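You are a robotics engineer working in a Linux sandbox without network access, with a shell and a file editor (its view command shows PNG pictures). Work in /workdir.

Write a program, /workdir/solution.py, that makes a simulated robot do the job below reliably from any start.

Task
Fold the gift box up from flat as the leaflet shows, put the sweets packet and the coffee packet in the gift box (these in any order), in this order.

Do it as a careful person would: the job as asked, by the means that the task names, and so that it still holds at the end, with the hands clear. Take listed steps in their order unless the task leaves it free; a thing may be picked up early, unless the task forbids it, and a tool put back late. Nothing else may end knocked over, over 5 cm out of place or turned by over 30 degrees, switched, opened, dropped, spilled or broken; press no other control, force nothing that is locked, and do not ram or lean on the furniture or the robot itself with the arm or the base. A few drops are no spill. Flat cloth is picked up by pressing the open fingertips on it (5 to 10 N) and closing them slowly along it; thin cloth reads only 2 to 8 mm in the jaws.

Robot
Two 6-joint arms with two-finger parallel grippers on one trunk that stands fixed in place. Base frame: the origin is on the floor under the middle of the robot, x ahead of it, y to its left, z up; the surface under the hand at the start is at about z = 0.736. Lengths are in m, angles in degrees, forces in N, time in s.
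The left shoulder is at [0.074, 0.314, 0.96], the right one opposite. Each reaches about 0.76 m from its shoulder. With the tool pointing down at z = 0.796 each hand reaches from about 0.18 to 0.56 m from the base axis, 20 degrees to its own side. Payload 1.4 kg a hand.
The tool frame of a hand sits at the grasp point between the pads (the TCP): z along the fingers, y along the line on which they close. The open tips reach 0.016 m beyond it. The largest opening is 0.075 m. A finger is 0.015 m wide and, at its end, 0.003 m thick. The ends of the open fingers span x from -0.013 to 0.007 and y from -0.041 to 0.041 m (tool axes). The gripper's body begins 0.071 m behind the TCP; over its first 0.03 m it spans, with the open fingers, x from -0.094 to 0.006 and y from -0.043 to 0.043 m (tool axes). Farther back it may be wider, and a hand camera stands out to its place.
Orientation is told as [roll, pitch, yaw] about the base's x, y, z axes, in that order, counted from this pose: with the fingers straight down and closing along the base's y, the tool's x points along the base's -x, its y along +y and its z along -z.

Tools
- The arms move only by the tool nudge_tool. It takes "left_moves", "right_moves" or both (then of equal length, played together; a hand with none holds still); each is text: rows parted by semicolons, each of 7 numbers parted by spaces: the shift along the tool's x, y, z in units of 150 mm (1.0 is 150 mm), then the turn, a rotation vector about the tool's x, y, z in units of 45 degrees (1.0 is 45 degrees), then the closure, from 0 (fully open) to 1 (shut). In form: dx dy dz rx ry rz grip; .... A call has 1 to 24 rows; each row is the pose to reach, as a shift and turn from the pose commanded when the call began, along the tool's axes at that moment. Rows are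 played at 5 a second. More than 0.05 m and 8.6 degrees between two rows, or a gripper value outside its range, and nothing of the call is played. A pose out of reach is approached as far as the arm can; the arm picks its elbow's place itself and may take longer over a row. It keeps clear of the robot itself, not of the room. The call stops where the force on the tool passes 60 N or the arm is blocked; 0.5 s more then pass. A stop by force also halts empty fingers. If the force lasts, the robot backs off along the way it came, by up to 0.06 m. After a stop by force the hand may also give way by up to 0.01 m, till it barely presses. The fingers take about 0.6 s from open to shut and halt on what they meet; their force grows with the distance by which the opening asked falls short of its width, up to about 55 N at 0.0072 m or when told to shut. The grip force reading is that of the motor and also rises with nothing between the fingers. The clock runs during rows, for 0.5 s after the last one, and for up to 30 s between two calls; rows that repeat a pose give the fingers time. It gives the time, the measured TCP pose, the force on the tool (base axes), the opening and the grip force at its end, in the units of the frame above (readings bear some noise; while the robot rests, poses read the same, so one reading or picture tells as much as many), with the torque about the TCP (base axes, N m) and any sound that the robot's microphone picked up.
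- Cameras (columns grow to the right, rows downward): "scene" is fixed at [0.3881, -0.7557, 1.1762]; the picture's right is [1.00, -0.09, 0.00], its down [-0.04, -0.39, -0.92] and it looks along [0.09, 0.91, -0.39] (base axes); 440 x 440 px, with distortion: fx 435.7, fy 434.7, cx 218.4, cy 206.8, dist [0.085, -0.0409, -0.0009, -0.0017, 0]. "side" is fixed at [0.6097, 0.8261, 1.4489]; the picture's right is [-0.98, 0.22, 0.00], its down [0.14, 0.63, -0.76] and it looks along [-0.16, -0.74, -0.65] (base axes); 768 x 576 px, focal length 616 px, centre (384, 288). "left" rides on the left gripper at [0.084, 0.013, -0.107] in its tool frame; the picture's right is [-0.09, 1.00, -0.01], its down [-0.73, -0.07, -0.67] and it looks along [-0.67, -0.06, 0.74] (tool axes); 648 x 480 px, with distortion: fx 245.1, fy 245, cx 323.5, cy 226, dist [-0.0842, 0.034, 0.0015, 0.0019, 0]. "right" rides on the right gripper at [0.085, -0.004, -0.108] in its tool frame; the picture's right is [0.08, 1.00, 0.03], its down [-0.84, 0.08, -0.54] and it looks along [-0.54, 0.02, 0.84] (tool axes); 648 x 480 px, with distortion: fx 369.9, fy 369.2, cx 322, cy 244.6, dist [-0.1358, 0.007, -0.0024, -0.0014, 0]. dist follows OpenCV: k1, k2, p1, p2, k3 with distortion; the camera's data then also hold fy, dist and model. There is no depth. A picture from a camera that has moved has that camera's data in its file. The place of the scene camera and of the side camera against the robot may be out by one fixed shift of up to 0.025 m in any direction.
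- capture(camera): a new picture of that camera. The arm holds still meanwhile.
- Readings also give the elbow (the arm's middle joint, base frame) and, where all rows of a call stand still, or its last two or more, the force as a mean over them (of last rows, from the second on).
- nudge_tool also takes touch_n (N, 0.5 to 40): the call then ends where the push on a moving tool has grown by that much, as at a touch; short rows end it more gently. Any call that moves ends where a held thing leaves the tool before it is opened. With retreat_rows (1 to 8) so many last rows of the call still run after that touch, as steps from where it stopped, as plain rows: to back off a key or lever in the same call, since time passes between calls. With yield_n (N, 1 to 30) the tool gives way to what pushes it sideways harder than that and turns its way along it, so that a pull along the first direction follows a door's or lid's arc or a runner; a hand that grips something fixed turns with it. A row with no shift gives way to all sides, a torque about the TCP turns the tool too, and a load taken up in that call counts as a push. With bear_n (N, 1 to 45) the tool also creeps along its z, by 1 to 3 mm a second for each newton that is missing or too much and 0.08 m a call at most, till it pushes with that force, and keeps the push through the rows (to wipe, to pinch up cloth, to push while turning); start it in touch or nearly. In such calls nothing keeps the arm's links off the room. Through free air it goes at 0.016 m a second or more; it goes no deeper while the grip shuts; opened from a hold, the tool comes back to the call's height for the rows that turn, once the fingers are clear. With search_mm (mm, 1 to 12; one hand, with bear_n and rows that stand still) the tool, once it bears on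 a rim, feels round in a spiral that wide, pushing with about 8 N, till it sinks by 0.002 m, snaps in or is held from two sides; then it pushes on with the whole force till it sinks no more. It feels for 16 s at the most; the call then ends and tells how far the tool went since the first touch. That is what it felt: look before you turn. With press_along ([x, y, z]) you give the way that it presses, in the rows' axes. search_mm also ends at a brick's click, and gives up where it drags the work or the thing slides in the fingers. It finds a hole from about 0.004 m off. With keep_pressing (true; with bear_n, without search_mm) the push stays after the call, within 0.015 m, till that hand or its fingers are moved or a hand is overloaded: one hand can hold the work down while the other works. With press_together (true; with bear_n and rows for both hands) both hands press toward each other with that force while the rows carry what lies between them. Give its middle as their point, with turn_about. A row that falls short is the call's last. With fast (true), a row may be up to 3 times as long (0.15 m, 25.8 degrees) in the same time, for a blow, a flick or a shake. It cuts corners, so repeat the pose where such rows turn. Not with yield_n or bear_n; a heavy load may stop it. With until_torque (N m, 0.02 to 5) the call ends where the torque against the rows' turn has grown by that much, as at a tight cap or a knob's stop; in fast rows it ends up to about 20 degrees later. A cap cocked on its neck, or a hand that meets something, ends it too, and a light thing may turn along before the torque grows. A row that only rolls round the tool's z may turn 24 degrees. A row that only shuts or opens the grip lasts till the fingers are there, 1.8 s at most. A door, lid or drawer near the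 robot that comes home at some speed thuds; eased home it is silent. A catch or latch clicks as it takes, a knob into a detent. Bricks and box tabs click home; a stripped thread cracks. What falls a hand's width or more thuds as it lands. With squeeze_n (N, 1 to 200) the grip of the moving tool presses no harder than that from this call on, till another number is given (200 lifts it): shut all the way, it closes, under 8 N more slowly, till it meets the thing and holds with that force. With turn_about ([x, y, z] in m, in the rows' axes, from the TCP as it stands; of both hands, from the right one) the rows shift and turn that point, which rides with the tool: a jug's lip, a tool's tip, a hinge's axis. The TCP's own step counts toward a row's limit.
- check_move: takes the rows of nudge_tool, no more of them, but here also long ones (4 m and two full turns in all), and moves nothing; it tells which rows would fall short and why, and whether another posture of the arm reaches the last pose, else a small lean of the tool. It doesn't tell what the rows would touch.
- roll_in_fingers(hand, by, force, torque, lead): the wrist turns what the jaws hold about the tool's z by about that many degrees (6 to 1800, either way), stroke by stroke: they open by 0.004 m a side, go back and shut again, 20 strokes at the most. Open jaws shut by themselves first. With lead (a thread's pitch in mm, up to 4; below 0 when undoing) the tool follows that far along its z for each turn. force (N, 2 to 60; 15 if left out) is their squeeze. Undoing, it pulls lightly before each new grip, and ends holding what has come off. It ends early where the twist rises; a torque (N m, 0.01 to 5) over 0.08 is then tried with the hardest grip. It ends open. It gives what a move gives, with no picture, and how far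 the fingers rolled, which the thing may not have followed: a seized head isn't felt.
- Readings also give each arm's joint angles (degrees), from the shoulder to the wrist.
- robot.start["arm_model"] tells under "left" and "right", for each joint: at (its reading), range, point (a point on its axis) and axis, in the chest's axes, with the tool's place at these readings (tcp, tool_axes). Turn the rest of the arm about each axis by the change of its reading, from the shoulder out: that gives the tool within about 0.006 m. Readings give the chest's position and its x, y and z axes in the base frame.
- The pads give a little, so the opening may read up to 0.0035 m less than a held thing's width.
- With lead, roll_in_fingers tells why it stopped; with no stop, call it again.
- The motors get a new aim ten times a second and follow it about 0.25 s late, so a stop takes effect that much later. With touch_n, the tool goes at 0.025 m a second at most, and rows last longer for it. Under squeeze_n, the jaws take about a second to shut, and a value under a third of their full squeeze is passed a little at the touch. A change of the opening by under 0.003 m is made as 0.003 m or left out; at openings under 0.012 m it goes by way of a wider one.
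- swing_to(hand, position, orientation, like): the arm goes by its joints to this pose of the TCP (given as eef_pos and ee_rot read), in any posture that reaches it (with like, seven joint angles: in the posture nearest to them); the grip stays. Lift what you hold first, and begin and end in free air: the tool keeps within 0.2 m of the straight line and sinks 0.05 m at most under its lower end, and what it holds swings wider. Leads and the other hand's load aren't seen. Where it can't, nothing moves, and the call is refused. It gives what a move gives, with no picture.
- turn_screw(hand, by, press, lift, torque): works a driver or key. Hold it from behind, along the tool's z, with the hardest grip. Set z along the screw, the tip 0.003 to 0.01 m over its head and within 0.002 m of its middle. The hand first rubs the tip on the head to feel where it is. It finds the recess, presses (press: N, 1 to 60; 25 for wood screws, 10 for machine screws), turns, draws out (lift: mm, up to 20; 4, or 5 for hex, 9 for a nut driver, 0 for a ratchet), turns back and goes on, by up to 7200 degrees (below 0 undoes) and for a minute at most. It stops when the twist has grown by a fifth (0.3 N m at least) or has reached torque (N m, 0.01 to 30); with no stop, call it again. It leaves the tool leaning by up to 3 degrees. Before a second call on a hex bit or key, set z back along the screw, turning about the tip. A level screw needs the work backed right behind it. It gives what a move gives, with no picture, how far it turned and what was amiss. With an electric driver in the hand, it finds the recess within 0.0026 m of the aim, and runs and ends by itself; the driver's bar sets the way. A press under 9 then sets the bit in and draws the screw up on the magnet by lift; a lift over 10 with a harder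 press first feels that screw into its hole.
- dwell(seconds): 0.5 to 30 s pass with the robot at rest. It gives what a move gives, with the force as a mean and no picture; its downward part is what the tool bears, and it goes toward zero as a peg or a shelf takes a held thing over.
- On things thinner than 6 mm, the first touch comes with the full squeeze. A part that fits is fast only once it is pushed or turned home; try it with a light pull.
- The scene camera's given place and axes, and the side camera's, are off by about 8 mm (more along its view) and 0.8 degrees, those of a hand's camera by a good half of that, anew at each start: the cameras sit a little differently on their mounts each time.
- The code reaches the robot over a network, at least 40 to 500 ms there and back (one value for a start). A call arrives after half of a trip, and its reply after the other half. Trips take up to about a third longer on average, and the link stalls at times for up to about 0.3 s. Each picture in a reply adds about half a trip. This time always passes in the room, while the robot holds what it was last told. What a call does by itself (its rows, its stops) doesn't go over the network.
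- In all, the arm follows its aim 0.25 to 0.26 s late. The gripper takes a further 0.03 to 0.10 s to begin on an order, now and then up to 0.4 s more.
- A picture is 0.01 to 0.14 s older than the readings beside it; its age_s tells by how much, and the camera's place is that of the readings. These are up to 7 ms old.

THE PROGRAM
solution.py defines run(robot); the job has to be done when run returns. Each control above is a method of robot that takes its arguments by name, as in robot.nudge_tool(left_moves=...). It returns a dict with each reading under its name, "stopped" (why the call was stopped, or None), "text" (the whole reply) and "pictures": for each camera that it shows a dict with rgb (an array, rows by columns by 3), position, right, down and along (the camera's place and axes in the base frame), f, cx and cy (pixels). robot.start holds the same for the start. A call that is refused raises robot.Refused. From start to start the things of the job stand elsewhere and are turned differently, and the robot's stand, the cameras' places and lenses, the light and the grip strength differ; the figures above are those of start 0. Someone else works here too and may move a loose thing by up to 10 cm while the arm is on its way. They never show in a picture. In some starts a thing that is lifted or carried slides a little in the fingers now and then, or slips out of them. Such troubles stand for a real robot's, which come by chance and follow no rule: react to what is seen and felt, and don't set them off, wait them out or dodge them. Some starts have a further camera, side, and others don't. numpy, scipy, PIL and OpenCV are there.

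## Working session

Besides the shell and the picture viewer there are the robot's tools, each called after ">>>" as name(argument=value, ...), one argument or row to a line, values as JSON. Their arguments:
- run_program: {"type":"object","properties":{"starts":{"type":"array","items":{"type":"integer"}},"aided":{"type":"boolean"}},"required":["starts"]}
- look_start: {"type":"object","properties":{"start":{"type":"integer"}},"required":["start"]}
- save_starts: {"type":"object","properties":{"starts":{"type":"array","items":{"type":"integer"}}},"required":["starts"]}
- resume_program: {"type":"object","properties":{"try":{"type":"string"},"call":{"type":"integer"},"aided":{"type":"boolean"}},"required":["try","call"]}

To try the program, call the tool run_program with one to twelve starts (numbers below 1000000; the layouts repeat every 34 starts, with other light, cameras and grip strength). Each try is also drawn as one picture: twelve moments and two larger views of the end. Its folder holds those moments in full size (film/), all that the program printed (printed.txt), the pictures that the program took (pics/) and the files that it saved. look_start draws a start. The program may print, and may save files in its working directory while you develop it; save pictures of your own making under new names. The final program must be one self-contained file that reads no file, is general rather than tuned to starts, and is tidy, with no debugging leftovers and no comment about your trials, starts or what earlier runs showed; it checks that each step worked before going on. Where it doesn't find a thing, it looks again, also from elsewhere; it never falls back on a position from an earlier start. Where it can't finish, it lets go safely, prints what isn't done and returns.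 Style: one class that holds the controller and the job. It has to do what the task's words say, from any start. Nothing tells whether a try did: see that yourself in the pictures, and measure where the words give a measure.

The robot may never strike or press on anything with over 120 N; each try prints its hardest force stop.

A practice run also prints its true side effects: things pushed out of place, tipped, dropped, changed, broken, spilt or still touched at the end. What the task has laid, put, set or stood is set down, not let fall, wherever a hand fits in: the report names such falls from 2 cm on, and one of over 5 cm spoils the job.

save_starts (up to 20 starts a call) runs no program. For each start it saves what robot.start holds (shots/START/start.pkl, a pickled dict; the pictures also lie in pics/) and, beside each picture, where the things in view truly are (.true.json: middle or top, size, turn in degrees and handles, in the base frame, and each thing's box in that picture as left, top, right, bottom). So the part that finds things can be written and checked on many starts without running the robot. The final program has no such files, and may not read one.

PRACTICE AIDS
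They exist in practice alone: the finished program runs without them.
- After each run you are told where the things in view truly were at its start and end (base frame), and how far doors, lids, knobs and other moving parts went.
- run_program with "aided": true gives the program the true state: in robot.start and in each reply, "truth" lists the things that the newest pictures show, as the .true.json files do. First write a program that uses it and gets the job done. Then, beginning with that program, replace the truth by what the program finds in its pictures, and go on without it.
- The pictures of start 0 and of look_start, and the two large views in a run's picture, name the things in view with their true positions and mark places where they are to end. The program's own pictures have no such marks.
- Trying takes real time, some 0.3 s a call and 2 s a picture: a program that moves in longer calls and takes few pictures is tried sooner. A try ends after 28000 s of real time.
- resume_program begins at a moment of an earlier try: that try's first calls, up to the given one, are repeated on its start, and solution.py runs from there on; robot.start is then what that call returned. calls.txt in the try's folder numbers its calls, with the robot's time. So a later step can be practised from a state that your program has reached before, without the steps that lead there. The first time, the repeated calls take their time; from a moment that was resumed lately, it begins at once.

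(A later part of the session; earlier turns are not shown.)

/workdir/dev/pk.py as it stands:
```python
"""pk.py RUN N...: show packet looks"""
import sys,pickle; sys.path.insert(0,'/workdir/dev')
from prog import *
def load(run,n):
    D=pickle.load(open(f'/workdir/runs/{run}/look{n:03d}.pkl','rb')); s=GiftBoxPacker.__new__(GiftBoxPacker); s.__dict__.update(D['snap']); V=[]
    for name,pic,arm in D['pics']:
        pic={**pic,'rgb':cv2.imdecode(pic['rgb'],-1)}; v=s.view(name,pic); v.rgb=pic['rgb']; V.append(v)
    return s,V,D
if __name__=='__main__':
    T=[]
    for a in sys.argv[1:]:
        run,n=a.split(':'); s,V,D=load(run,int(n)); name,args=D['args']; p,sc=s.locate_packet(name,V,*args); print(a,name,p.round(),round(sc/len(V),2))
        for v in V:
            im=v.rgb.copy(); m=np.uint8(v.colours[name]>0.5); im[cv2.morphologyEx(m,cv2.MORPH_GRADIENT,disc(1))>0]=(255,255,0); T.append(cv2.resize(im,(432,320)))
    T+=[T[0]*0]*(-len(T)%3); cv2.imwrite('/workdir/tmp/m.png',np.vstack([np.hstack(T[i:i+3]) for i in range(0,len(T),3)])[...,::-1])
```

>>> run_program(
  starts=[64,57,62,55,60,63],
  aided=true,
)

```text
start 64: the program ran to its end; ended at 628 s after 412 calls; force stops 0; side effects: none; picture: runs/056_start64/film.png
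truly, at the start (base frame, m): gift box middle [0.488, -0.143, 0.735], turned -144.0 degrees; sweets packet middle [0.359, 0.059, 0.749], turned -170.0 degrees; gift box inside top [0.491, -0.147, 0.736], turned -144.0 degrees; coffee packet middle [0.347, -0.496, 0.751], turned 176.0 degrees; gift box right inner wall middle [0.325, -0.262, 0.735], turned to 0.0 degrees (shut 90.0, open 0.0); gift box right wall top middle [0.351, -0.243, 0.735], turned to 0.0 degrees (shut 90.0, open 0.0); gift box right back ear middle [0.435, -0.299, 0.735], turned to 0.0 degrees (shut 90.0, open 0.0)
truly, at the end (base frame, m): gift box middle [0.392, -0.01, 0.735], turned -91.0 degrees; sweets packet middle [0.389, 0.038, 0.752], turned 179.0 degrees; coffee packet middle [0.379, -0.058, 0.754], turned 177.0 degrees; gift box right wall top middle [0.39, -0.115, 0.793], turned to 88.4 degrees (shut 90.0, open 0.0); gift box left wall top middle [0.394, 0.096, 0.793], turned to 88.0 degrees (shut 90.0, open 0.0); gift box right outer wall middle [0.39, -0.118, 0.764], turned to 89.5 degrees (shut 90.0, open 0.0); gift box left outer wall middle [0.394, 0.099, 0.764], turned to 89.5 degrees (shut 90.0, open 0.0); gift box right inner wall middle [0.39, -0.111, 0.764], turned to 90.9 degrees (shut 90.0, open 0.0); gift box left inner wall middle [0.394, 0.092, 0.764], turned to 91.3 degrees (shut 90.0, open 0.0); gift box right front ear middle [0.353, -0.114, 0.763], turned to 89.6 degrees (shut 90.0, open 0.0); gift box left front ear middle [0.357, 0.096, 0.763], turned to 89.6 degrees (shut 90.0, open 0.0); gift box right back ear middle [0.427, -0.115, 0.763], turned to 89.6 degrees (shut 90.0, open 0.0); gift box left back ear middle [0.431, 0.095, 0.763], turned to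 89.6 degrees (shut 90.0, open 0.0); gift box front wall middle [0.325, -0.008, 0.764], turned to 89.4 degrees (shut 90.0, open 0.0); gift box back wall middle [0.459, -0.011, 0.764], turned to 89.3 degrees (shut 90.0, open 0.0); leaflet middle [0.772, -0.31, 0.866], turned -99.0 degrees
truly, parts that move: gift box right inner wall turns from 90 (shut) to 0 (open) degrees: 0 at the start, 0 to 106 on the way, 90.9 at the end; gift box right wall top turns from 90 (shut) to 0 (open) degrees: 0 at the start, 0 to 98 on the way, 88.4 at the end; gift box right back ear turns from 90 (shut) to 0 (open) degrees: 0 at the start, 0 to 157.7 on the way, 89.6 at the end; gift box right outer wall turns from 90 (shut) to 0 (open) degrees: 0 at the start, 0 to 90.4 on the way, 89.5 at the end; gift box front wall turns from 90 (shut) to 0 (open) degrees: 0 at the start, 0 to 139.5 on the way, 89.4 at the end; gift box left front ear turns from 90 (shut) to 0 (open) degrees: 0 at the start, -5.6 to 146.2 on the way, 89.6 at the end; gift box right front ear turns from 90 (shut) to 0 (open) degrees: 0 at the start, -5.6 to 152 on the way, 89.6 at the end; gift box back wall turns from 90 (shut) to 0 (open) degrees: 0 at the start, 0 to 89.3 on the way, 89.3 at the end

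start 57: the program ran to its end; ended at 591 s after 370 calls; force stops 0; side effects: none; picture: runs/056_start57/film.png
truly, at the start (base frame, m): gift box middle [0.428, 0.075, 0.749], turned 47.0 degrees; sweets packet middle [0.345, 0.299, 0.764], turned 145.0 degrees; gift box inside top [0.425, 0.078, 0.751], turned 47.0 degrees; coffee packet middle [0.441, -0.369, 0.764], turned -11.0 degrees; gift box back wall middle [0.358, 0.141, 0.749], turned to 0.0 degrees (shut 90.0, open 0.0); gift box right back ear middle [0.451, 0.238, 0.749], turned to 0.0 degrees (shut 90.0, open 0.0); gift box left inner wall middle [0.29, -0.072, 0.749], turned to 0.0 degrees (shut 90.0, open 0.0); gift box left wall top middle [0.311, -0.048, 0.749], turned to 0.0 degrees (shut 90.0, open 0.0); gift box left front ear middle [0.404, -0.087, 0.749], turned to 0.0 degrees (shut 90.0, open 0.0); gift box left outer wall middle [0.334, -0.025, 0.749], turned to 0.0 degrees (shut 90.0, open 0.0); gift box left back ear middle [0.267, 0.042, 0.749], turned to 0.0 degrees (shut 90.0, open 0.0); gift box right outer wall middle [0.522, 0.176, 0.749], turned to 0.0 degrees (shut 90.0, open 0.0); gift box right wall top middle [0.544, 0.199, 0.749], turned to 0.0 degrees (shut 90.0, open 0.0); gift box right inner wall middle [0.566, 0.223, 0.749], turned to 0.0 degrees (shut 90.0, open 0.0); gift box front wall middle [0.497, 0.01, 0.749], turned to 0.0 degrees (shut 90.0, open 0.0); gift box right front ear middle [0.589, 0.109, 0.749], turned to 0.0 degrees (shut 90.0, open 0.0)
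truly, at the end (base frame, m): gift box middle [0.397, -0.003, 0.749], turned 90.0 degrees; sweets packet middle [0.392, 0.041, 0.767], turned -179.0 degrees; gift box inside top [0.393, -0.003, 0.751], turned 90.0 degrees; coffee packet middle [0.397, -0.046, 0.767], turned 1.0 degrees; gift box left wall top middle [0.397, -0.108, 0.807], turned to 86.3 degrees (shut 90.0, open 0.0); gift box right wall top middle [0.397, 0.102, 0.808], turned to 85.0 degrees (shut 90.0, open 0.0); gift box left outer wall middle [0.397, -0.112, 0.778], turned to 89.5 degrees (shut 90.0, open 0.0); gift box left inner wall middle [0.397, -0.105, 0.779], turned to 93.0 degrees (shut 90.0, open 0.0); gift box right outer wall middle [0.397, 0.105, 0.778], turned to 89.5 degrees (shut 90.0, open 0.0); gift box left back ear middle [0.36, -0.108, 0.777], turned to 89.6 degrees (shut 90.0, open 0.0); gift box left front ear middle [0.434, -0.108, 0.777], turned to 89.6 degrees (shut 90.0, open 0.0); gift box right inner wall middle [0.397, 0.098, 0.779], turned to 94.3 degrees (shut 90.0, open 0.0); gift box right front ear middle [0.434, 0.102, 0.777], turned to 89.6 degrees (shut 90.0, open 0.0); gift box right back ear middle [0.36, 0.102, 0.777], turned to 89.6 degrees (shut 90.0, open 0.0); gift box back wall middle [0.33, -0.003, 0.778], turned to 89.4 degrees (shut 90.0, open 0.0); gift box front wall middle [0.464, -0.003, 0.778], turned to 89.2 degrees (shut 90.0, open 0.0)
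truly, parts that move: gift box back wall turns from 90 (shut) to 0 (open) degrees: 0 at the start, 0 to 142.8 on the way, 89.4 at the end; gift box right back ear turns from 90 (shut) to 0 (open) degrees: 0 at the start, -12.2 to 151.4 on the way, 89.6 at the end; gift box left inner wall turns from 90 (shut) to 0 (open) degrees: 0 at the start, 0 to 105.2 on the way, 93 at the end; gift box left wall top turns from 90 (shut) to 0 (open) degrees: 0 at the start, 0 to 98.4 on the way, 86.3 at the end; gift box left front ear turns from 90 (shut) to 0 (open) degrees: 0 at the start, 0 to 159.5 on the way, 89.6 at the end; gift box left outer wall turns from 90 (shut) to 0 (open) degrees: 0 at the start, 0 to 90.6 on the way, 89.5 at the end; gift box left back ear turns from 90 (shut) to 0 (open) degrees: 0 at the start, -12.2 to 147.6 on the way, 89.6 at the end; gift box right outer wall turns from 90 (shut) to 0 (open) degrees: 0 at the start, 0 to 90.4 on the way, 89.5 at the end

start 62: the program ran to its end; ended at 827 s after 520 calls; force stops 2, the hardest at 87 N; side effects: none; picture: runs/056_start62/film.png
truly, at the start (base frame, m): gift box middle [0.306, 0.099, 0.74], turned -82.0 degrees; sweets packet middle [0.424, 0.45, 0.753], turned 28.0 degrees; gift box inside top [0.31, 0.099, 0.742], turned -82.0 degrees; coffee packet middle [0.63, -0.187, 0.755], turned 85.0 degrees; gift box left inner wall middle [0.28, 0.299, 0.74], turned to 0.0 degrees (shut 90.0, open 0.0); gift box left wall top middle [0.284, 0.267, 0.74], turned to 0.0 degrees (shut 90.0, open 0.0); gift box right inner wall middle [0.333, -0.101, 0.74], turned to 0.0 degrees (shut 90.0, open 0.0); gift box left outer wall middle [0.288, 0.235, 0.74],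 turned to 0.0 degrees (shut 90.0, open 0.0); gift box left back ear middle [0.382, 0.245, 0.74], turned to 0.0 degrees (shut 90.0, open 0.0); gift box left front ear middle [0.195, 0.22, 0.74], turned to 0.0 degrees (shut 90.0, open 0.0); gift box right wall top middle [0.329, -0.07, 0.74], turned to 0.0 degrees (shut 90.0, open 0.0)
truly, at the end (base frame, m): gift box middle [0.383, 0.003, 0.74], turned -90.0 degrees; sweets packet middle [0.382, 0.052, 0.756], turned 0.0 degrees; gift box inside top [0.387, 0.003, 0.742], turned -90.0 degrees; coffee packet middle [0.383, -0.04, 0.758], turned -1.0 degrees; gift box right wall top middle [0.382, -0.102, 0.798], turned to 91.3 degrees (shut 90.0, open 0.0); gift box left wall top middle [0.384, 0.109, 0.798], turned to 86.8 degrees (shut 90.0, open 0.0); gift box right outer wall middle [0.382, -0.105, 0.769], turned to 89.5 degrees (shut 90.0, open 0.0); gift box left outer wall middle [0.384, 0.112, 0.769], turned to 89.5 degrees (shut 90.0, open 0.0); gift box right inner wall middle [0.382, -0.098, 0.77], turned to 88.0 degrees (shut 90.0, open 0.0); gift box right back ear middle [0.42, -0.102, 0.768], turned to 89.6 degrees (shut 90.0, open 0.0); gift box left inner wall middle [0.384, 0.105, 0.77], turned to 92.5 degrees (shut 90.0, open 0.0); gift box right front ear middle [0.346, -0.101, 0.768], turned to 89.6 degrees (shut 90.0, open 0.0); gift box left back ear middle [0.421, 0.108, 0.768], turned to 89.6 degrees (shut 90.0, open 0.0); gift box back wall middle [0.45, 0.003, 0.769], turned to 89.3 degrees (shut 90.0, open 0.0); gift box front wall middle [0.317, 0.004, 0.769], turned to 90.6 degrees (shut 90.0, open 0.0); leaflet middle [0.774, 0.041, 0.871], turned -75.0 degrees
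truly, parts that move: gift box left inner wall turns from 90 (shut) to 0 (open) degrees: 0 at the start, 0 to 108.7 on the way, 92.5 at the end; gift box left wall top turns from 90 (shut) to 0 (open) degrees: 0 at the start, 0 to 98.9 on the way, 86.8 at the end; gift box right inner wall turns from 90 (shut) to 0 (open) degrees: 0 at the start, 0 to 109.1 on the way, 88 at the end; gift box left outer wall turns from 90 (shut) to 0 (open) degrees: 0 at the start, -0.1 to 90.4 on the way, 89.5 at the end; gift box left back ear turns from 90 (shut) to 0 (open) degrees: 0 at the start, 0 to 150 on the way, 89.6 at the end; gift box left front ear turns from 90 (shut) to 0 (open) degrees: 0 at the start, -23.8 to 151.2 on the way, 89.6 at the end; gift box right wall top turns from 90 (shut) to 0 (open) degrees: 0 at the start, 0 to 99.4 on the way, 91.3 at the end; gift box right outer wall turns from 90 (shut) to 0 (open) degrees: 0 at the start, -0.1 to 90.3 on the way, 89.5 at the end

start 55: the program ran to its end; ended at 571 s after 325 calls; force stops 0; side effects: none; picture: runs/056_start55/film.png
truly, at the start (base frame, m): gift box middle [0.479, 0.035, 0.739], turned 140.0 degrees; sweets packet middle [0.489, 0.367, 0.752], turned 110.0 degrees; gift box inside top [0.476, 0.032, 0.741], turned 140.0 degrees; coffee packet middle [0.596, -0.278, 0.755], turned -77.0 degrees; gift box right inner wall middle [0.325, 0.165, 0.739], turned to 0.0 degrees (shut 90.0, open 0.0); gift box right front ear middle [0.437, 0.194, 0.739], turned to 0.0 degrees (shut 90.0, open 0.0); gift box right wall top middle [0.349, 0.145, 0.739], turned to 0.0 degrees (shut 90.0, open 0.0)
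truly, at the end (base frame, m): gift box middle [0.479, 0.035, 0.739], turned 140.0 degrees; sweets packet middle [0.489, 0.367, 0.752], turned 110.0 degrees; gift box inside top [0.476, 0.032, 0.741], turned 140.0 degrees; coffee packet middle [0.596, -0.278, 0.755], turned -77.0 degrees; gift box right front ear middle [0.437, 0.194, 0.739], turned to 0.0 degrees (shut 90.0, open 0.0); gift box left back ear middle [0.521, -0.124, 0.739], turned to 0.0 degrees (shut 90.0, open 0.0); gift box right wall top middle [0.349, 0.145, 0.739], turned to 0.0 degrees (shut 90.0, open 0.0); gift box back wall middle [0.417, -0.038, 0.739], turned to 0.0 degrees (shut 90.0, open 0.0); gift box right inner wall middle [0.325, 0.165, 0.739], turned to 0.0 degrees (shut 90.0, open 0.0); gift box right outer wall middle [0.374, 0.124, 0.739], turned to 0.0 degrees (shut 90.0, open 0.0); gift box front wall middle [0.541, 0.108, 0.739], turned to 0.0 degrees (shut 90.0, open 0.0); gift box left outer wall middle [0.584, -0.054, 0.739], turned to 0.0 degrees (shut 90.0, open 0.0); gift box left wall top middle [0.608, -0.075, 0.739], turned to 0.0 degrees (shut 90.0, open 0.0); gift box left inner wall middle [0.633, -0.096, 0.739], turned to 0.0 degrees (shut 90.0, open 0.0); gift box right back ear middle [0.315, 0.05, 0.739], turned to 0.0 degrees (shut 90.0, open 0.0); leaflet middle [0.777, 0.174, 0.87], turned -71.0 degrees
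truly, parts that move: gift box right inner wall turns from 90 (shut) to 0 (open) degrees: 0 at the start, 0 to 0 on the way, 0 at the end; gift box right front ear turns from 90 (shut) to 0 (open) degrees: 0 at the start, 0 to 0 on the way, 0 at the end; gift box right wall top turns from 90 (shut) to 0 (open) degrees: 0 at the start, 0 to 0 on the way, 0 at the end; gift box back wall turns from 90 (shut) to 0 (open) degrees: 0 at the start, 0 to 0 on the way, 0 at the end; gift box right outer wall turns from 90 (shut) to 0 (open) degrees: 0 at the start, 0 to 0 on the way, 0 at the end; gift box left back ear turns from 90 (shut) to 0 (open) degrees: 0 at the start, 0 to 0 on the way, 0 at the end; gift box front wall turns from 90 (shut) to 0 (open) degrees: 0 at the start, 0 to 0 on the way, 0 at the end; gift box right back ear turns from 90 (shut) to 0 (open) degrees: 0 at the start, 0 to 0 on the way, 0 at the end

start 60: the program ran to its end; ended at 2317 s after 1109 calls; force stops 3, the hardest at 113 N; side effects: none; picture: runs/056_start60/film.png
truly, at the start (base frame, m): gift box middle [0.365, -0.008, 0.737], turned -106.0 degrees; sweets packet middle [0.428, 0.265, 0.749], turned 166.0 degrees; gift box inside top [0.369, -0.009, 0.738], turned -106.0 degrees; coffee packet middle [0.432, -0.356, 0.751], turned -33.0 degrees; gift box left front ear middle [0.312, 0.147, 0.737], turned to 0.0 degrees (shut 90.0, open 0.0); gift box left outer wall middle [0.403, 0.124, 0.737], turned to 0.0 degrees (shut 90.0, open 0.0); gift box left wall top middle [0.412, 0.155, 0.737], turned to 0.0 degrees (shut 90.0, open 0.0); gift box front wall middle [0.273, 0.018, 0.737], turned to 0.0 degrees (shut 90.0, open 0.0); gift box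 left inner wall middle [0.421, 0.186, 0.737], turned to 0.0 degrees (shut 90.0, open 0.0); gift box left back ear middle [0.493, 0.095, 0.737], turned to 0.0 degrees (shut 90.0, open 0.0); gift box back wall middle [0.457, -0.035, 0.737], turned to 0.0 degrees (shut 90.0, open 0.0); gift box right front ear middle [0.237, -0.111, 0.737], turned to 0.0 degrees (shut 90.0, open 0.0); gift box right outer wall middle [0.327, -0.14, 0.737], turned to 0.0 degrees (shut 90.0, open 0.0); gift box right inner wall middle [0.309, -0.202, 0.737], turned to 0.0 degrees (shut 90.0, open 0.0); gift box right wall top middle [0.318, -0.171, 0.737], turned to 0.0 degrees (shut 90.0, open 0.0); gift box right back ear middle [0.418, -0.164, 0.737], turned to 0.0 degrees (shut 90.0, open 0.0)
truly, at the end (base frame, m): gift box middle [0.375, -0.06, 0.737], turned -88.0 degrees; sweets packet middle [0.383, 0.356, 0.749], turned 179.0 degrees; gift box inside top [0.379, -0.059, 0.738], turned -88.0 degrees; coffee packet middle [0.383, -0.368, 0.751], turned 0.0 degrees; gift box right wall top middle [0.378, -0.165, 0.795], turned to 86.2 degrees (shut 90.0, open 0.0); gift box right front ear middle [0.34, -0.166, 0.765], turned to 89.6 degrees (shut 90.0, open 0.0); gift box right outer wall middle [0.378, -0.168, 0.766], turned to 89.5 degrees (shut 90.0, open 0.0); gift box right inner wall middle [0.378, -0.161, 0.767], turned to 93.1 degrees (shut 90.0, open 0.0); gift box left inner wall middle [0.371, 0.097, 0.782], turned to 0.6 degrees (shut 90.0, open 0.0); gift box right back ear middle [0.416, -0.164, 0.766], turned to 89.5 degrees (shut 90.0, open 0.0); gift box front wall middle [0.307, -0.061, 0.766], turned to 88.0 degrees (shut 90.0, open 0.0); gift box left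 wall top middle [0.371, 0.105, 0.751], turned to 92.6 degrees (shut 90.0, open 0.0); gift box left front ear middle [0.334, 0.046, 0.765], turned to 85.8 degrees (shut 90.0, open 0.0); gift box left outer wall middle [0.371, 0.077, 0.742], turned to 10.8 degrees (shut 90.0, open 0.0); gift box left back ear middle [0.411, 0.048, 0.766], turned to 86.9 degrees (shut 90.0, open 0.0); gift box back wall middle [0.443, -0.058, 0.766], turned to 86.2 degrees (shut 90.0, open 0.0)
truly, parts that move: gift box left front ear turns from 90 (shut) to 0 (open) degrees: 0 at the start, -21.9 to 159.4 on the way, 85.8 at the end; gift box left outer wall turns from 90 (shut) to 0 (open) degrees: 0 at the start, -0.2 to 72.4 on the way, 10.8 at the end; gift box left wall top turns from 90 (shut) to 0 (open) degrees: 0 at the start, 0 to 157.7 on the way, 92.6 at the end; gift box front wall turns from 90 (shut) to 0 (open) degrees: 0 at the start, 0 to 146 on the way, 88 at the end; gift box left inner wall turns from 90 (shut) to 0 (open) degrees: 0 at the start, -7.3 to 14.5 on the way, 0.6 at the end; gift box left back ear turns from 90 (shut) to 0 (open) degrees: 0 at the start, -0.6 to 154.1 on the way, 86.9 at the end; gift box back wall turns from 90 (shut) to 0 (open) degrees: 0 at the start, 0 to 113.9 on the way, 86.2 at the end; gift box right front ear turns from 90 (shut) to 0 (open) degrees: 0 at the start, -21.9 to 147 on the way, 89.6 at the end

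start 63: the program ran to its end; ended at 330 s after 207 calls; force stops 0; side effects: none; picture: runs/056_start63/film.png
truly, at the start (base frame, m): gift box middle [0.439, -0.029, 0.739], turned -73.0 degrees; sweets packet middle [0.351, 0.266, 0.753], turned 11.0 degrees; gift box inside top [0.443, -0.028, 0.74], turned -73.0 degrees; coffee packet middle [0.348, -0.41, 0.755], turned -43.0 degrees; gift box left front ear middle [0.309, 0.071, 0.739], turned to 0.0 degrees (shut 90.0, open 0.0); gift box right front ear middle [0.389, -0.186, 0.739], turned to 0.0 degrees (shut 90.0, open 0.0); gift box left outer wall middle [0.398, 0.102, 0.739], turned to 0.0 degrees (shut 90.0, open 0.0); gift box left wall top middle [0.388, 0.133, 0.739], turned to 0.0 degrees (shut 90.0, open 0.0); gift box left inner wall middle [0.379, 0.163, 0.739], turned to 0.0 degrees (shut 90.0, open 0.0); gift box front wall middle [0.348, -0.058, 0.739], turned to 0.0 degrees (shut 90.0, open 0.0); gift box right outer wall middle [0.48, -0.16, 0.739], turned to 0.0 degrees (shut 90.0, open 0.0); gift box right wall top middle [0.49, -0.191, 0.739], turned to 0.0 degrees (shut 90.0, open 0.0); gift box right inner wall middle [0.499, -0.222, 0.739], turned to 0.0 degrees (shut 90.0, open 0.0); gift box left back ear middle [0.489, 0.128, 0.739], turned to 0.0 degrees (shut 90.0, open 0.0); gift box back wall middle [0.53, -0.001, 0.739], turned to 0.0 degrees (shut 90.0, open 0.0); gift box right back ear middle [0.569, -0.129, 0.739], turned to 0.0 degrees (shut 90.0, open 0.0)
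truly, at the end (base frame, m): gift box middle [0.378, -0.003, 0.739], turned -88.0 degrees; sweets packet middle [0.419, 0.372, 0.753], turned 0.0 degrees; gift box inside top [0.382, -0.003, 0.74], turned -88.0 degrees; coffee packet middle [0.348, -0.41, 0.755], turned -43.0 degrees; gift box right back ear middle [0.463, -0.135, 0.763], turned to 0.0 degrees (shut 90.0, open 0.0); gift box back wall middle [0.458, 0.0, 0.764], turned to 60.6 degrees (shut 90.0, open 0.0); gift box right outer wall middle [0.383, -0.141, 0.739], turned to 0.0 degrees (shut 90.0, open 0.0); gift box right wall top middle [0.384, -0.173, 0.739], turned to -0.0 degrees (shut 90.0, open 0.0); gift box right inner wall middle [0.385, -0.205, 0.739], turned to -0.0 degrees (shut 90.0, open 0.0); gift box right front ear middle [0.304, -0.141, 0.764], turned to 0.2 degrees (shut 90.0, open 0.0); gift box left inner wall middle [0.37, 0.198, 0.739], turned to -0.0 degrees (shut 90.0, open 0.0); gift box front wall middle [0.298, -0.006, 0.765], turned to 63.7 degrees (shut 90.0, open 0.0); gift box left wall top middle [0.371, 0.166, 0.739], turned to -0.0 degrees (shut 90.0, open 0.0); gift box left back ear middle [0.453, 0.134, 0.763], turned to 0.0 degrees (shut 90.0, open 0.0); gift box left outer wall middle [0.373, 0.134, 0.739], turned to 0.1 degrees (shut 90.0, open 0.0); gift box left front ear middle [0.294, 0.128, 0.764], turned to 0.0 degrees (shut 90.0, open 0.0)
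truly, parts that move: gift box left front ear turns from 90 (shut) to 0 (open) degrees: 0 at the start, 0 to 0 on the way, 0 at the end; gift box right front ear turns from 90 (shut) to 0 (open) degrees: 0 at the start, 0 to 0.2 on the way, 0.2 at the end; gift box left outer wall turns from 90 (shut) to 0 (open) degrees: 0 at the start, 0 to 1.8 on the way, 0.1 at the end; gift box left wall top turns from 90 (shut) to 0 (open) degrees: 0 at the start, 0 to 0 on the way, -0 at the end; gift box left inner wall turns from 90 (shut) to 0 (open) degrees: 0 at the start, 0 to 0 on the way, -0 at the end; gift box front wall turns from 90 (shut) to 0 (open) degrees: 0 at the start, 0 to 110.5 on the way, 63.7 at the end; gift box right outer wall turns from 90 (shut) to 0 (open) degrees: 0 at the start, 0 to 2.1 on the way, 0 at the end; gift box right wall top turns from 90 (shut) to 0 (open) degrees: 0 at the start, 0 to 0 on the way, -0 at the end
```

```bash
cd /workdir; python3 dev/sum.py 056
```

```text
55: edge 299 puttsa:0 {the sweets packet cannot be reached} 1 {the sweets packet cannot be reached} 2 {the sweets packet cannot be reached} 3 {the sweets packet cannot be reached} GAVE UP putting the sweets aside did not succeed time 571 real 552 cpu 43 qmin 0.89
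57: edge 227 puttsa:0 raislw:4 8 15 19 creanw:26 foldfle:29 foldnle:31 foldnre:34 foldfre:37 lockre:40 rollreo:41 <heard: click, click> lockle:55 rollleo:56 70 <heard: click, click> packp:79 85 DONE time 591 real 1035 cpu 30 qmin 0.77
60: edge 233 puttsa:0 puttca:4 raislw:8 12 16 23 27 31 creanw:38 foldfle:41 foldnle:43 foldnre:46 foldfre:49 lockre:52 rollreo:53 <stopped in row 9 (right hand): the force on the tool passed its limit at 60 N (the reading> {stopped in row 9 (right hand): the force on the tool passed } 65 <heard: click, click> lockle:77 rollleo:78 <left (row 3: the arm would meet the other arm; short by 0.004 m and 1.0 degrees)> {the robot is in its own way} 87 101 114 <stopped in row 9 (left hand): the force on the tool passed its limit at 113 N (the reading> {stopped in row 9 (left hand): the force on the tool passed i} 122 136 {rolling the left end over did not succeed} lockle:149 rollleo:150 164 177 190 203 <stopped in row 9 (left hand): the force on the tool passed its limit at 60 N (the readings> {stopped in row 9 (left hand): the force on the tool passed i} 213 {rolling the left end over did not succeed} lockle:227 rollleo:228 242 255 268 281 294 {rolling the left end over did not succeed} lockle:307 rollleo:308 322 335 348 361 374 {rolling the left end over did not succeed} GAVE UP locking the left end did not succeed time 2316 real 4189 cpu 105 qmin 0.72
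62: edge 203 puttca:0 raislw:5 9 13 <stopped in row 7 (left hand): the force on the tool passed its limit at 66 N (the readings> {stopped in row 7 (left hand): the force on the tool passed i} 15 19 23 30 34 creanw:41 foldfle:44 foldnle:46 foldnre:49 foldfre:52 lockre:55 rollreo:56 69 <heard: click, click> lockle:78 rollleo:79 93 <heard: click, click> <stopped in row 2 (left hand): the force on the tool passed its limit at 87 N (the readings> {stopped in row 2 (left hand): the force on the tool passed i} packp:103 109 DONE time 826 real 1367 cpu 51 qmin 0.75
63: edge 297 puttsa:0 raislw:4 6 10 14 21 25 29 creanw:36 39 41 43 GAVE UP creasing the near wall did not succeed time 330 real 524 cpu 17 qmin 0.91
64: edge 312 puttsa:0 raislw:4 8 12 19 23 creanw:30 foldfle:33 foldnle:35 foldnre:38 foldfre:41 lockre:44 rollreo:45 <heard: click, click> lockle:59 rollleo:60 <heard: click, click> packp:73 79 DONE time 627 real 1106 cpu 39 qmin 0.73
```

```bash
cd /workdir && python3 dev/sum.py 056 55 -1 0 | cut -c1-150 | head -16; echo; python3 dev/sum.py 056 63 4 9 | cut -c1-150;  python3 dev/sum.py 056 63 21 43 | cut -c1-150; echo; python3 dev/sum.py 056 60 53 64 | cut -c1-150;  python3 dev/sum.py 056 60 78 93 | cut -c1-150
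```

```text
cams ['scene']
look1 q0.93 [493,36,50] W[0,0] err[14,1,0] z-1
look2 q0.92 [492,36,50] W[0,0] err[13,1,0] z-0
look3 q0.91 [491,37,50] W[0,0] err[12,2,0] z-0
look4 q0.89 [490,37,50] W[0,0] err[11,2,0] z-0
look5 q0.91 [491,37,50] W[0,0] err[12,2,0] z-0
find7 sweets [502,360,-71] [0.45, 0.22] err[13,-7,-1]
find9 coffee [609,-273,-77] [0.02, 0.61] err[13,5,0]
edge 299 offsets [-0.2 -0.1 -0.2 -2.1  0.8  0.4] [ 0.1 -0.1 -0.3 -2.7  0.1 -0.7] [-1,1,-3] [0,-6,-11]
== 0 putting the sweets aside
find14 sweets [499,369,-71] [0.53, 0.12] err[10,2,-1]
under14 sweets [499,369,-71] 0.12 err[10,2,-1]
find19 sweets [499,369,-71] [0.53, 0.13] err[10,2,-1]
under19 sweets [499,369,-71] 0.13 err[10,2,-1]
find24 sweets [499,369,-71] [0.52, 0.12] err[10,2,-1]
under24 sweets [499,369,-71] 0.12 err[10,2,-1]

== 4 raising the long walls
  5[dragged] m[-59,-38,0] W[0,0] |r [-74,-16,5] lag[-12,-4,-2] F[5,2,7] w0
look13 q0.95 [379,-72,17] W[0,0] err[1,-4,-1] z1
== 6 raising the long walls
  7[far 116 False] m[0,0,0] |r [8,-94,0] lag[2,2,-1] F[1,0,-3] w75
  8[sq] m[1,0,0] |r [85,-43,-10] lag[7,0,11] F[0,1,30] w66
  9[roll] m[-5,-4,-1] W[0,32] |r [46,-41,-10] lag[13,0,14] F[-2,-1,32] w54
look14 q0.95 [347,-90,18] W[0,8] err[2,-5,-1] z1
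== 21 raising the long walls
  22[near 150 False] m[0,0,0] W[1,62] |r [9,-112,0] lag[-1,-1,1] F[5,0,1] w75
  23[sq] m[-2,0,0] |r [-96,-46,-1] lag[4,1,2] F[-4,1,26] w70
  24[roll] m[-7,-6,0] W[35,62] |r [-73,-54,-4] lag[16,9,5] F[1,2,29] w54
look17 q0.97 [376,-66,-3] W[9,61] err[3,-5,-1] z1
== 25 raising the long walls
  26[near 75 False] m[0,0,0] W[12,62] L[0,0|1,0,0] R[0,0|1,0,0] |r [25,-90,-1] lag[1,1,1] F[0,0,-3] w75
  27[sq] m[-1,-1,-1] |r [-95,-48,0] lag[4,3,2] F[-4,-1,26] w68
  28[roll] m[0,-1,0] W[46,61] |r [-67,-52,-4] lag[9,6,5] F[1,3,27] w53
look18 q0.96 [353,-84,-6] W[17,60] err[2,-5,-1] z1
== 29 raising the long walls
  30[near 203 False] m[0,0,0] W[20,61] |r [32,-89,2] lag[1,0,-2] F[1,1,-3] w75
  31[down] m[6,1,1] |r [-84,-57,9] lag[-1,-3,-1] F[-6,-1,3] w64
  32[sq] m[24,0,-2] W[29,61] |r [-87,-48,18] lag[-16,-10,-12] F[1,1,2] w23
  33[up] m[15,9,0] tilt3 W[75,61] |r [-63,-47,52] lag[-11,-12,-8] F[-4,-1,2] w2
  34[114] m[19,7,1] W[110,61] |r [-35,-53,41] lag[-14,-6,0] F[-5,0,5] w2
  35[drawn] m[11,2,-1] tilt2 W[85,61] |r [-60,-53,51] lag[-8,-7,-6] F[-5,-3,0] w2
look19 q0.97 [406,4,1] W[59,60] err[3,-5,-1] z1
== 36 creasing the near wall
  37[pinched] m[-1,-1,-1] W[60,86] |r [65,-58,41] lag[2,-2,-7] F[8,3,3] w2
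look20 q0.93 [399,0,-1] W[59,86] err[3,-4,-1] z1
  38[over] m[15,2,-1] W[110,92] |l [-46,52,15] lag[18,-3,1] F[-9,1,6] w0
look21 q0.92 [410,1,-2] W[65,88] err[0,-5,-2] z1
== 39 creasing the near wall
look22 q0.93 [397,-2,0] W[62,87] err[3,-5,-1] z1
  40[over] m[15,2,-1] |l [-46,54,14] lag[18,-4,2] F[-10,3,6] w0
look23 q0.92 [408,0,-1] W[65,88] err[0,-5,-1] z1
== 41 creasing the near wall
look24 q0.91 [395,-3,0] W[62,87] err[3,-5,-1] z1
  42[over] m[17,3,-1] |l [-45,52,14] lag[17,-2,2] F[-9,4,7] w0
look25 q0.91 [408,-1,-1] W[66,88] err[0,-5,-2] z1
== 43 creasing the near wall
look26 q0.92 [396,-3,0] W[63,87] err[4,-5,-1] z1

== 53 rolling the right end over
look33 q0.79 [392,47,0] W[82,87] L[84,87] R[84,97] err[4,9,1] z0
  54[lift] m[-7,7,0] tilt13 W[84,74] L[85,89|1,0,0] R[85,93] |r [20,-255,12] lag[-2,0,0] F[0,-2,2] w0
  55[set] m[-1,1,0] W[84,87] R[85,93|40,8,7] |r [26,-156,35] lag[-4,5,3] F[2,-3,3] w0
  56[upright] m[0,6,0] R[91,93|90,1,1] |r [21,-105,37] lag[-2,2,5] F[6,-4,-4] w0
  57[ahead] m[0,6,0] R[88,93|80,2,1] |r [18,-121,91] lag[-6,1,4] F[-1,-1,-5] w0
  58[rolled] m[0,6,0] W[86,87] R[90,93|90,96,29] |r [11,-70,40] lag[-21,-3,-2] F[0,1,4] w45
  59[deep] m[0,6,0] R[90,92|90,99,36] |r [6,-105,31] lag[-16,-10,-12] F[2,-2,6] w37
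  60[top] m[0,6,0] R[90,90|89,96,65] |r [6,-106,29] lag[-16,-8,-1] F[5,3,-6] w20
  61[stroke] m[0,6,0] R[90,90|89,96,66] |r [2,-99,6] lag[-13,-11,-1] F[3,0,20] w27
  62[top] m[-3,2,-1] tilt4 W[86,89] L[85,89|2,0,0] R[90,90|89,74,98] |r [0,-109,20] lag[-10,-4,8] F[3,2,-9] w16
  63[stroke] m[-3,0,-1] W[86,87] L[85,89|1,0,0] R[90,90|89,73,99] |r [-2,-109,2] lag[-8,-1,4] F[3,1,21] w17
  64[top] m[-3,0,-1] tilt4 W[86,91] R[90,90|89,75,92] |r [-6,-111,24] lag[-4,-4,4] F[1,-2,-6] w20
   !! stopped in row 9 (right hand): the force on the tool passed its limit at 60 N (the readings are from after the stop); the commanded pose is now 
PRINT Setback with rolling the right end over: stopped in row 9 (right hand): the force on the tool passed its limit at 60 N (the readings are from af
look34 q0.87 [386,-16,-1] W[84,62] L[83,87] R[84,94|52,55,57] err[3,4,1] z0 TRUE W[85,63] L[84,60|0,1,1] R[85,85|52,50,53]
find36 sweets [384,362,0] [0.45, 0.21] err[1,6,1]
find38 coffee [390,-363,0] [-0.11, 0.61] err[7,5,0]
== 78 rolling the left end over
look42 q0.74 [386,5,-1] W[88,88] L[80,80] R[89,89|89,83,96] err[4,7,0] z0 TRUE W[88,89] L[84,60|1,1,1] R[90,90|90,87,92]
look43 q0.83 [382,4,0] W[88,88] L[81,77] R[89,89|89,83,96] err[4,5,0] z0 TRUE W[88,89] L[84,60|0,1,1] R[90,90|90,87,92]
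  79[pinched] m[2,-1,0] W[88,89] L[84,60|0,1,1] R[90,90|90,87,92] |r [71,-57,35] lag[-3,-3,-1] F[-10,-5,1] w2
look44 q0.83 [391,-46,0] W[88,88] L[82,72] R[89,89|88,83,96] err[5,6,1] z0 TRUE W[88,89] L[84,60|0,1,1] R[90,90|90,87,92]
  80[lift] m[1,-3,0] tilt1 |l [16,253,10] lag[1,2,2] F[0,2,2] w0
  81[set] m[0,0,-1] W[88,86] L[84,61|12,32,12] |l [27,175,24] lag[-1,-20,14] F[2,11,4] w0
  82[upright] m[-1,-6,1] L[84,62|13,43,7] |l [23,158,17] lag[-10,-40,25] F[-4,16,-1] w0
  83[ahead] m[-4,-5,3] tilt5 W[88,84] L[84,64|17,46,7] |l [13,158,47] lag[1,-40,48] F[0,8,-13] w0
  84[rolled] m[-5,-8,3] W[88,85] L[84,72|23,90,6] |l [10,155,30] lag[-13,-62,3] F[1,8,5] w44
  85[deep] m[-3,-8,3] W[88,86] L[84,72|16,102,4] |l [8,189,32] lag[-17,-75,-8] F[-4,20,5] w36
  86[top] m[-3,-9,3] W[88,85] L[84,72|22,95,2] |l [9,169,34] lag[-18,-56,-4] F[3,10,-3] w17
   !! left hand out of reach, approached as far as the arm can: row 3 (row 3: the arm would meet the other arm; short by 0.004 m and 1.0 degrees)
PRINT Setback with rolling the left end over: the robot is in its own way
look45 q0.84 [390,-185,12] W[88,88] L[82,71|8,51,9] R[89,89|88,83,96] err[5,5,0] z-0 TRUE W[88,86] L[84,73|9,57,1] R[90,90|90,87,92]
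find47 sweets [385,360,0] [0.36, 0.14] err[2,4,1]
find49 coffee [389,-362,3] [-0.04, 0.33] err[6,6,3]
== 87 rolling the left end over
  88[pinched] m[2,0,0] W[88,88] L[84,73|9,57,1] |r [70,-61,36] lag[-2,0,-2] F[9,-2,1] w2
look50 q0.85 [395,-51,1] W[88,88] L[82,70|9,42,19] R[89,89|88,83,96] err[4,5,1] z-0 TRUE W[88,89] L[84,73|9,57,1] R[90,90|90,87,92]
  89[lift] m[-1,1,-1] tilt1 W[88,89] |l [15,255,14] lag[3,0,-2] F[0,1,2] w0
  90[set] m[-2,1,0] tilt2 W[88,88] L[84,73|14,108,5] |l [32,156,33] lag[-3,-8,5] F[1,6,2] w0
  91[upright] m[-3,-1,0] W[88,86] L[96,98|58,105,4] |l [27,99,63] lag[-10,8,-21] F[2,2,6] w0
  92[ahead] m[-3,-1,0] L[85,82|39,82,3] |l [15,120,92] lag[-3,0,3] F[0,1,-4] w0
  93[rolled] m[-2,-1,0] L[85,78|23,59,1] |l [-5,84,31] lag[-5,-11,6] F[-1,0,2] w45
```

```bash
cd /workdir && f(){ python3 dev/sum.py 056 $1 $2 $3 | grep -E "deep|top|stroke|press|heard|stopp|inbox|lowered" | sed -E 's/ W\[[^]]*\]//; s/ m\[[^]]*\]//; s/[LR]\[[0-9,]*\|/[/g' | cut -c1-110; }; f 57 41 90; echo; f 62 56 102; python3 dev/sum.py 056 62 5 18 | cut -c1-130;  python3 dev/pk.py 056_start55:10 056_start55:13
```

```text
  47[deep] [89,98,37] |r [6,-103,29] lag[-16,-12,-10] F[0,0,7] w38
  48[top] [1,0,0] [89,80,84] |r [6,-104,33] lag[-16,-10,-5] F[6,3,-4] w18
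  49[stroke] [89,79,91] |r [2,-103,24] lag[-12,-7,-18] F[2,0,29] w15
  50[top] [89,75,97] |r [3,-105,30] lag[-13,-8,-2] F[-1,-1,-7] w15
  51[stroke] [90,70,105] |r [0,-105,19] lag[-10,-5,-13] F[1,1,26] w12
  52[top] tilt1 [89,74,95] |r [-4,-107,25] lag[-6,-8,3] F[1,1,-7] w19
   !! heard: click, click
  53[stroke] [90,83,98] |r [-4,-108,0] lag[-6,-2,6] F[0,2,21] w9
  54[press] [90,86,93] |r [1,-105,56] lag[-1,3,6] F[0,2,27] w11
  63[deep] [88,99,31] |l [9,105,36] lag[-19,9,-17] F[1,2,9] w38
  64[top] tilt1 [89,92,71] |l [9,106,37] lag[-19,8,-9] F[6,-2,-4] w17
  65[stroke] |l [5,103,27] lag[-15,7,-21] F[4,0,30] w17
  66[top] [89,91,72] |l [7,105,36] lag[-17,8,-8] F[0,3,1] w17
  67[stroke] |l [4,105,25] lag[-14,5,-19] F[1,3,28] w17
  68[top] tilt1 [89,92,69] |l [2,107,36] lag[-12,8,-8] F[-3,2,-5] w20
  69[stroke] [89,87,78] |l [-2,105,23] lag[-9,5,-17] F[1,0,28] w18
  73[deep] [87,74,74] |l [-2,109,23] lag[-8,6,-3] F[1,1,3] w38
  74[top] tilt1 [89,78,92] |l [-1,109,26] lag[-9,4,2] F[1,-2,-6] w17
  75[stroke] [90,71,105] |l [-4,108,14] lag[-6,1,-8] F[1,-1,24] w13
  76[top] tilt1 [90,70,106] |l [-7,108,32] lag[-3,5,-4] F[0,1,-4] w16
   !! heard: click, click
  77[stroke] [90,82,98] |l [-10,111,2] lag[0,-1,4] F[0,-1,21] w10
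  78[press] [90,85,94] |l [-2,103,57] lag[2,-1,5] F[-1,0,28] w11
  80[lowered] |l [2,371,21] lag[-4,-3,-2] F[0,0,4] w75
  83[inbox sweets 1.52 -8 50] |l [3,113,2] lag[-2,-3,-2] F[6,-3,1] w75
  84[inbox coffee -0.22 -52 -90] |l [3,113,2] lag[-2,-3,-2] F[6,-3,1] w75
  86[lowered] |r [47,-369,22] lag[-4,1,-3] F[2,1,2] w75
  89[inbox sweets 1.27 -8 48] |l [4,116,1] lag[-2,-3,-2] F[-6,3,-1] w75
  90[inbox coffee 1.29 -0 -56] |l [4,116,1] lag[-2,-3,-2] F[-6,3,-1] w75

  62[deep] [90,99,34] |r [5,-105,31] lag[-15,-9,-12] F[2,-1,7] w38
  63[top] [89,92,70] |r [6,-107,30] lag[-16,-7,-3] F[3,3,-4] w19
  64[stroke] |r [1,-105,21] lag[-11,-5,-15] F[1,0,29] w19
  65[top] [1,0,0] [89,90,73] |r [4,-105,30] lag[-14,-8,-2] F[1,0,-6] w18
  66[stroke] |r [0,-104,20] lag[-10,-6,-14] F[2,0,28] w19
  67[top] [89,90,74] |r [-1,-106,28] lag[-9,-9,-1] F[2,0,-5] w19
  68[stroke] |r [-3,-104,22] lag[-7,-6,-16] F[3,2,29] w19
  72[deep] [87,81,64] |r [-1,-108,24] lag[-9,-6,-5] F[3,-1,5] w37
  73[top] tilt2 [89,73,94] |r [-2,-107,28] lag[-8,-6,0] F[2,2,-3] w18
  74[stroke] [89,74,98] |r [-6,-107,17] lag[-5,-3,-11] F[1,-2,27] w15
  75[top] [90,70,109] |r [-9,-109,32] lag[-1,-4,-4] F[-1,-1,-3] w16
   !! heard: click, click
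  76[stroke] [90,84,97] |r [-10,-109,2] lag[0,-1,4] F[4,0,23] w9
  77[press] [90,92,88] |r [-2,-104,56] lag[2,1,6] F[0,0,28] w10
  86[deep] [88,98,37] |l [3,104,31] lag[-13,10,-12] F[2,1,6] w37
  87[top] tilt1 [89,84,82] |l [1,107,34] lag[-12,6,-7] F[6,-4,-4] w16
  88[stroke] |l [-3,106,24] lag[-7,4,-18] F[1,0,30] w16
  89[top] [89,85,80] |l [-3,106,35] lag[-7,7,-8] F[3,0,1] w17
  90[stroke] [89,84,82] |l [-5,108,25] lag[-5,2,-19] F[0,-2,30] w16
  91[top] tilt1 [89,86,79] |l [-6,109,28] lag[-4,6,0] F[2,-1,-6] w20
  92[stroke] [89,79,90] |l [-7,110,20] lag[-3,0,-14] F[0,-1,28] w17
  96[deep] [87,67,80] |l [0,110,24] lag[-10,5,-5] F[2,1,4] w37
  97[top] [90,70,109] |l [-5,114,33] lag[-5,0,-5] F[0,-1,-4] w18
  98[stroke] [90,74,106] |l [-7,110,2] lag[-3,0,4] F[-2,3,22] w9
  99[top] tilt1 [90,76,103] |l [-7,113,32] lag[-3,0,-4] F[-1,0,-4] w16
   !! heard: click, click
  100[stroke] [90,83,97] |l [-10,111,17] lag[0,-1,-11] F[-1,0,28] w10
   !! stopped in row 2 (left hand): the force on the tool passed its limit at 87 N (the readings are from afte
PRINT Setback with rolling the left end over: stopped in row 2 (left hand): the force on the tool passed its l
  102[press] [90,87,92] |l [-2,105,56] lag[2,-3,6] F[1,-1,28] w11
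== 5 raising the long walls
  6[far 25 False] m[0,0,0] W[0,0] |l [49,105,2] lag[-2,0,-1] F[6,2,2] w75
  7[sq] m[0,0,0] L[0,1] |l [94,47,-2] lag[-2,-2,4] F[-4,2,28] w54
  8[roll] m[0,0,0] |l [61,48,-5] lag[9,-1,8] F[2,1,32] w45
look15 q0.95 [305,100,8] W[0,0] err[2,2,0] z-1
== 9 raising the long walls
  10[far 31 False] m[0,0,0] |l [44,103,-1] lag[4,1,1] F[5,0,-1] w75
  11[sq] m[-1,0,0] |l [94,46,-1] lag[-3,-1,3] F[-2,2,28] w56
  12[roll] m[0,0,0] |l [57,47,-5] lag[10,0,9] F[1,-1,32] w44
look16 q0.94 [299,99,8] W[0,0] err[2,1,0] z-1
== 13 raising the long walls
  14[far 37 False] m[0,0,0] |l [53,104,1] lag[2,-1,0] F[0,-1,-4] w75
   !! stopped in row 7 (left hand): the force on the tool passed its limit at 66 N (the readings are from after the stop); the com
PRINT Setback with raising the long walls: stopped in row 7 (left hand): the force on the tool passed its limit at 66 N (the readi
look17 q0.94 [297,99,9] W[-1,0] err[2,2,0] z-1
find19 sweets [426,450,26] [0.54, 0.34] err[2,0,-2]
find21 coffee [394,-365,-3] [-0.09, 0.59] err[4,0,-3]
== 15 raising the long walls
  16[far 40 False] m[0,0,0] |l [57,104,2] lag[2,0,-2] F[6,0,2] w75
  17[sq] m[0,0,0] |l [94,47,-2] lag[-2,-2,3] F[-3,1,28] w58
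  18[roll] m[0,0,0] |l [54,48,-5] lag[12,-1,9] F[1,0,32] w44
look22 q0.94 [296,99,9] W[-1,0] err[3,2,0] z-1
056_start55:10 sweets [501. 377. -64.] 0.37
056_start55:13 sweets [499. 369. -71.] 0.53
```

View /workdir/tmp/m.png

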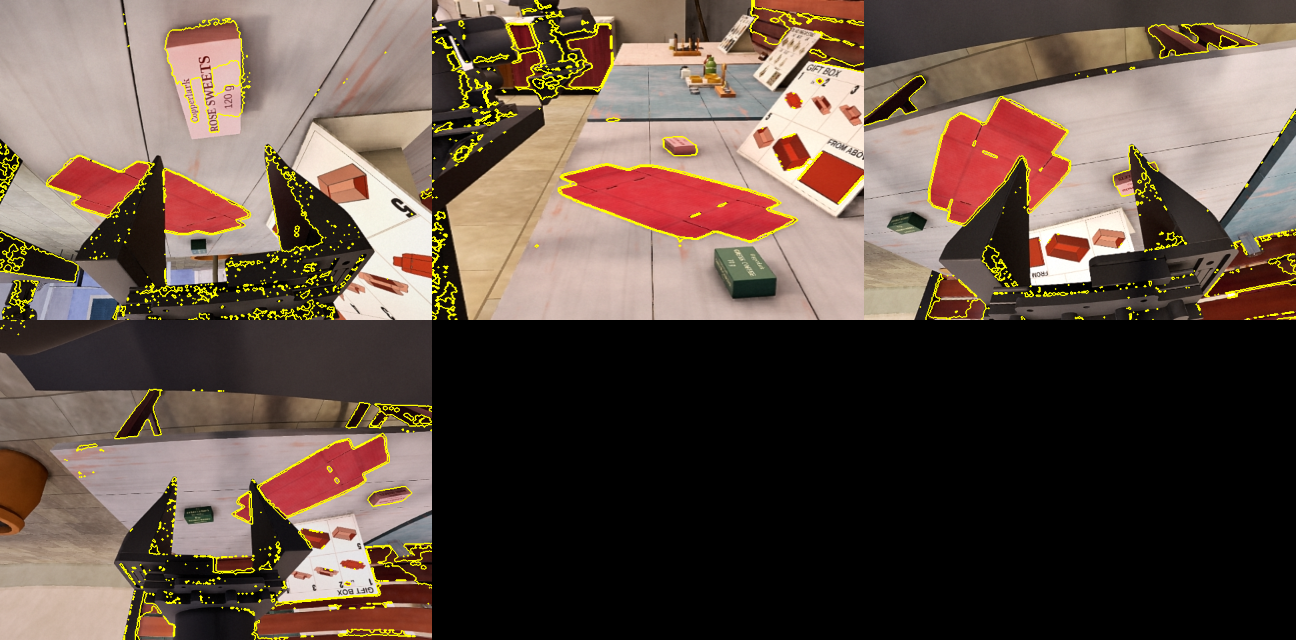

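```bash
cd /workdir && for r in runs/052_* runs/056_*; do echo -n "${r#runs/} "; grep -E "\[(near|far) |\[sq\]|\[roll\]|\[down\]|^look" $r/log.txt | awk '/\[(near|far) /{n=$1; sub(/.*\[/,"",n); d=0} /\[down\]/{d=1} /\[sq\]/&&!d{printf "| %s %s %s %s", n,$(NF-2),$(NF-1),$NF} /\[roll\]/{match($0,/W\[[^]]*\]/); printf " -> %s %s %s %s ", substr($0,RSTART,RLENGTH),$3,$(NF-2),$NF}'; echo; done
```

```text
052_start0 | far lag[6,-2,11] F[-3,0,30] w63 -> W[0,34] m[0,0,0] lag[10,3,13] w61 | near lag[4,1,5] F[-6,0,28] w66 -> W[37,62] m[-1,0,-1] lag[6,-2,7] w59 
052_start19 | near lag[4,-1,3] F[-1,-1,28] w68 -> W[8,0] m[-2,1,0] lag[0,10,14] w44 | near lag[4,1,3] F[-1,1,29] w66 -> W[41,0] m[-1,1,0] lag[10,3,9] w54 | far lag[6,2,9] F[5,4,29] w67 -> W[61,8] m[-1,0,0] lag[9,-1,17] w44 | far lag[7,0,11] F[-4,0,28] w69 -> W[61,43] m[-1,0,0] lag[4,-4,15] w53 
052_start31 | near lag[6,0,8] F[1,0,27] w67 -> W[35,0] m[-1,0,0] lag[7,6,12] w64 | far lag[5,1,12] F[1,-1,29] w65 -> W[62,36] m[3,0,0] lag[12,1,14] w63 | far lag[4,-1,12] F[-2,0,29] w64 -> W[61,49] m[3,0,1] lag[12,-5,15] w60 
052_start5 | far lag[7,-2,10] F[2,2,32] w69 -> W[0,38] m[1,0,0] lag[11,-5,12] w65 | near lag[3,1,5] F[-4,1,28] w68 -> W[13,62] m[2,1,0] lag[1,2,11] w46 | near lag[2,-2,4] F[-4,1,29] w68 -> W[43,62] m[6,1,0] lag[5,-2,9] w53 
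056_start55 
056_start57 | near lag[4,5,9] F[-4,-2,29] w74 -> W[40,0] m[-1,1,0] lag[5,5,12] w69 | far lag[7,0,12] F[-2,-1,30] w66 -> W[62,36] m[2,0,0] lag[12,-2,13] w64 
056_start60 | near lag[3,0,3] F[-3,1,29] w68 -> W[12,0] m[2,-1,0] lag[1,0,8] w46 | near lag[3,-1,3] F[-3,1,27] w67 -> W[42,0] m[3,-3,0] lag[4,-1,5] w53 | far lag[6,-3,10] F[-1,1,33] w68 -> W[62,32] m[-3,-1,0] lag[6,0,13] w54 | far lag[6,-2,10] F[6,-5,33] w70 -> W[62,43] m[-3,-1,0] lag[6,2,13] w53 
056_start62 | far lag[-2,-2,4] F[-4,2,28] w54 -> W[0,0] m[0,0,0] lag[9,-1,8] w45 | far lag[-3,-1,3] F[-2,2,28] w56 -> W[0,0] m[0,0,0] lag[10,0,9] w44 | far lag[-2,-2,3] F[-3,1,28] w58 -> W[0,0] m[0,0,0] lag[12,-1,9] w44 | far lag[4,0,3] F[-1,0,29] w72 -> W[0,39] m[-1,0,0] lag[8,0,6] w68 | near lag[3,4,3] F[-1,-1,29] w69 -> W[39,62] m[-1,0,0] lag[3,6,5] w66 
056_start63 | far lag[7,0,11] F[0,1,30] w66 -> W[0,32] m[-5,-4,-1] lag[13,0,14] w54 | far lag[7,1,10] F[-2,1,28] w64 -> W[0,44] m[0,0,0] lag[9,-2,12] w54 | near lag[4,1,2] F[-4,1,26] w70 -> W[35,62] m[-7,-6,0] lag[16,9,5] w54 | near lag[4,3,2] F[-4,-1,26] w68 -> W[46,61] m[0,-1,0] lag[9,6,5] w53 
056_start64 | near lag[7,1,4] F[-2,-1,31] w69 -> W[10,0] m[-1,0,1] lag[10,4,9] w45 | near lag[6,2,4] F[-4,1,30] w69 -> W[42,0] m[2,-2,0] lag[9,3,8] w54 | far lag[8,1,6] F[0,-1,32] w69 -> W[61,33] m[-4,1,-1] lag[5,-1,10] w54 
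```

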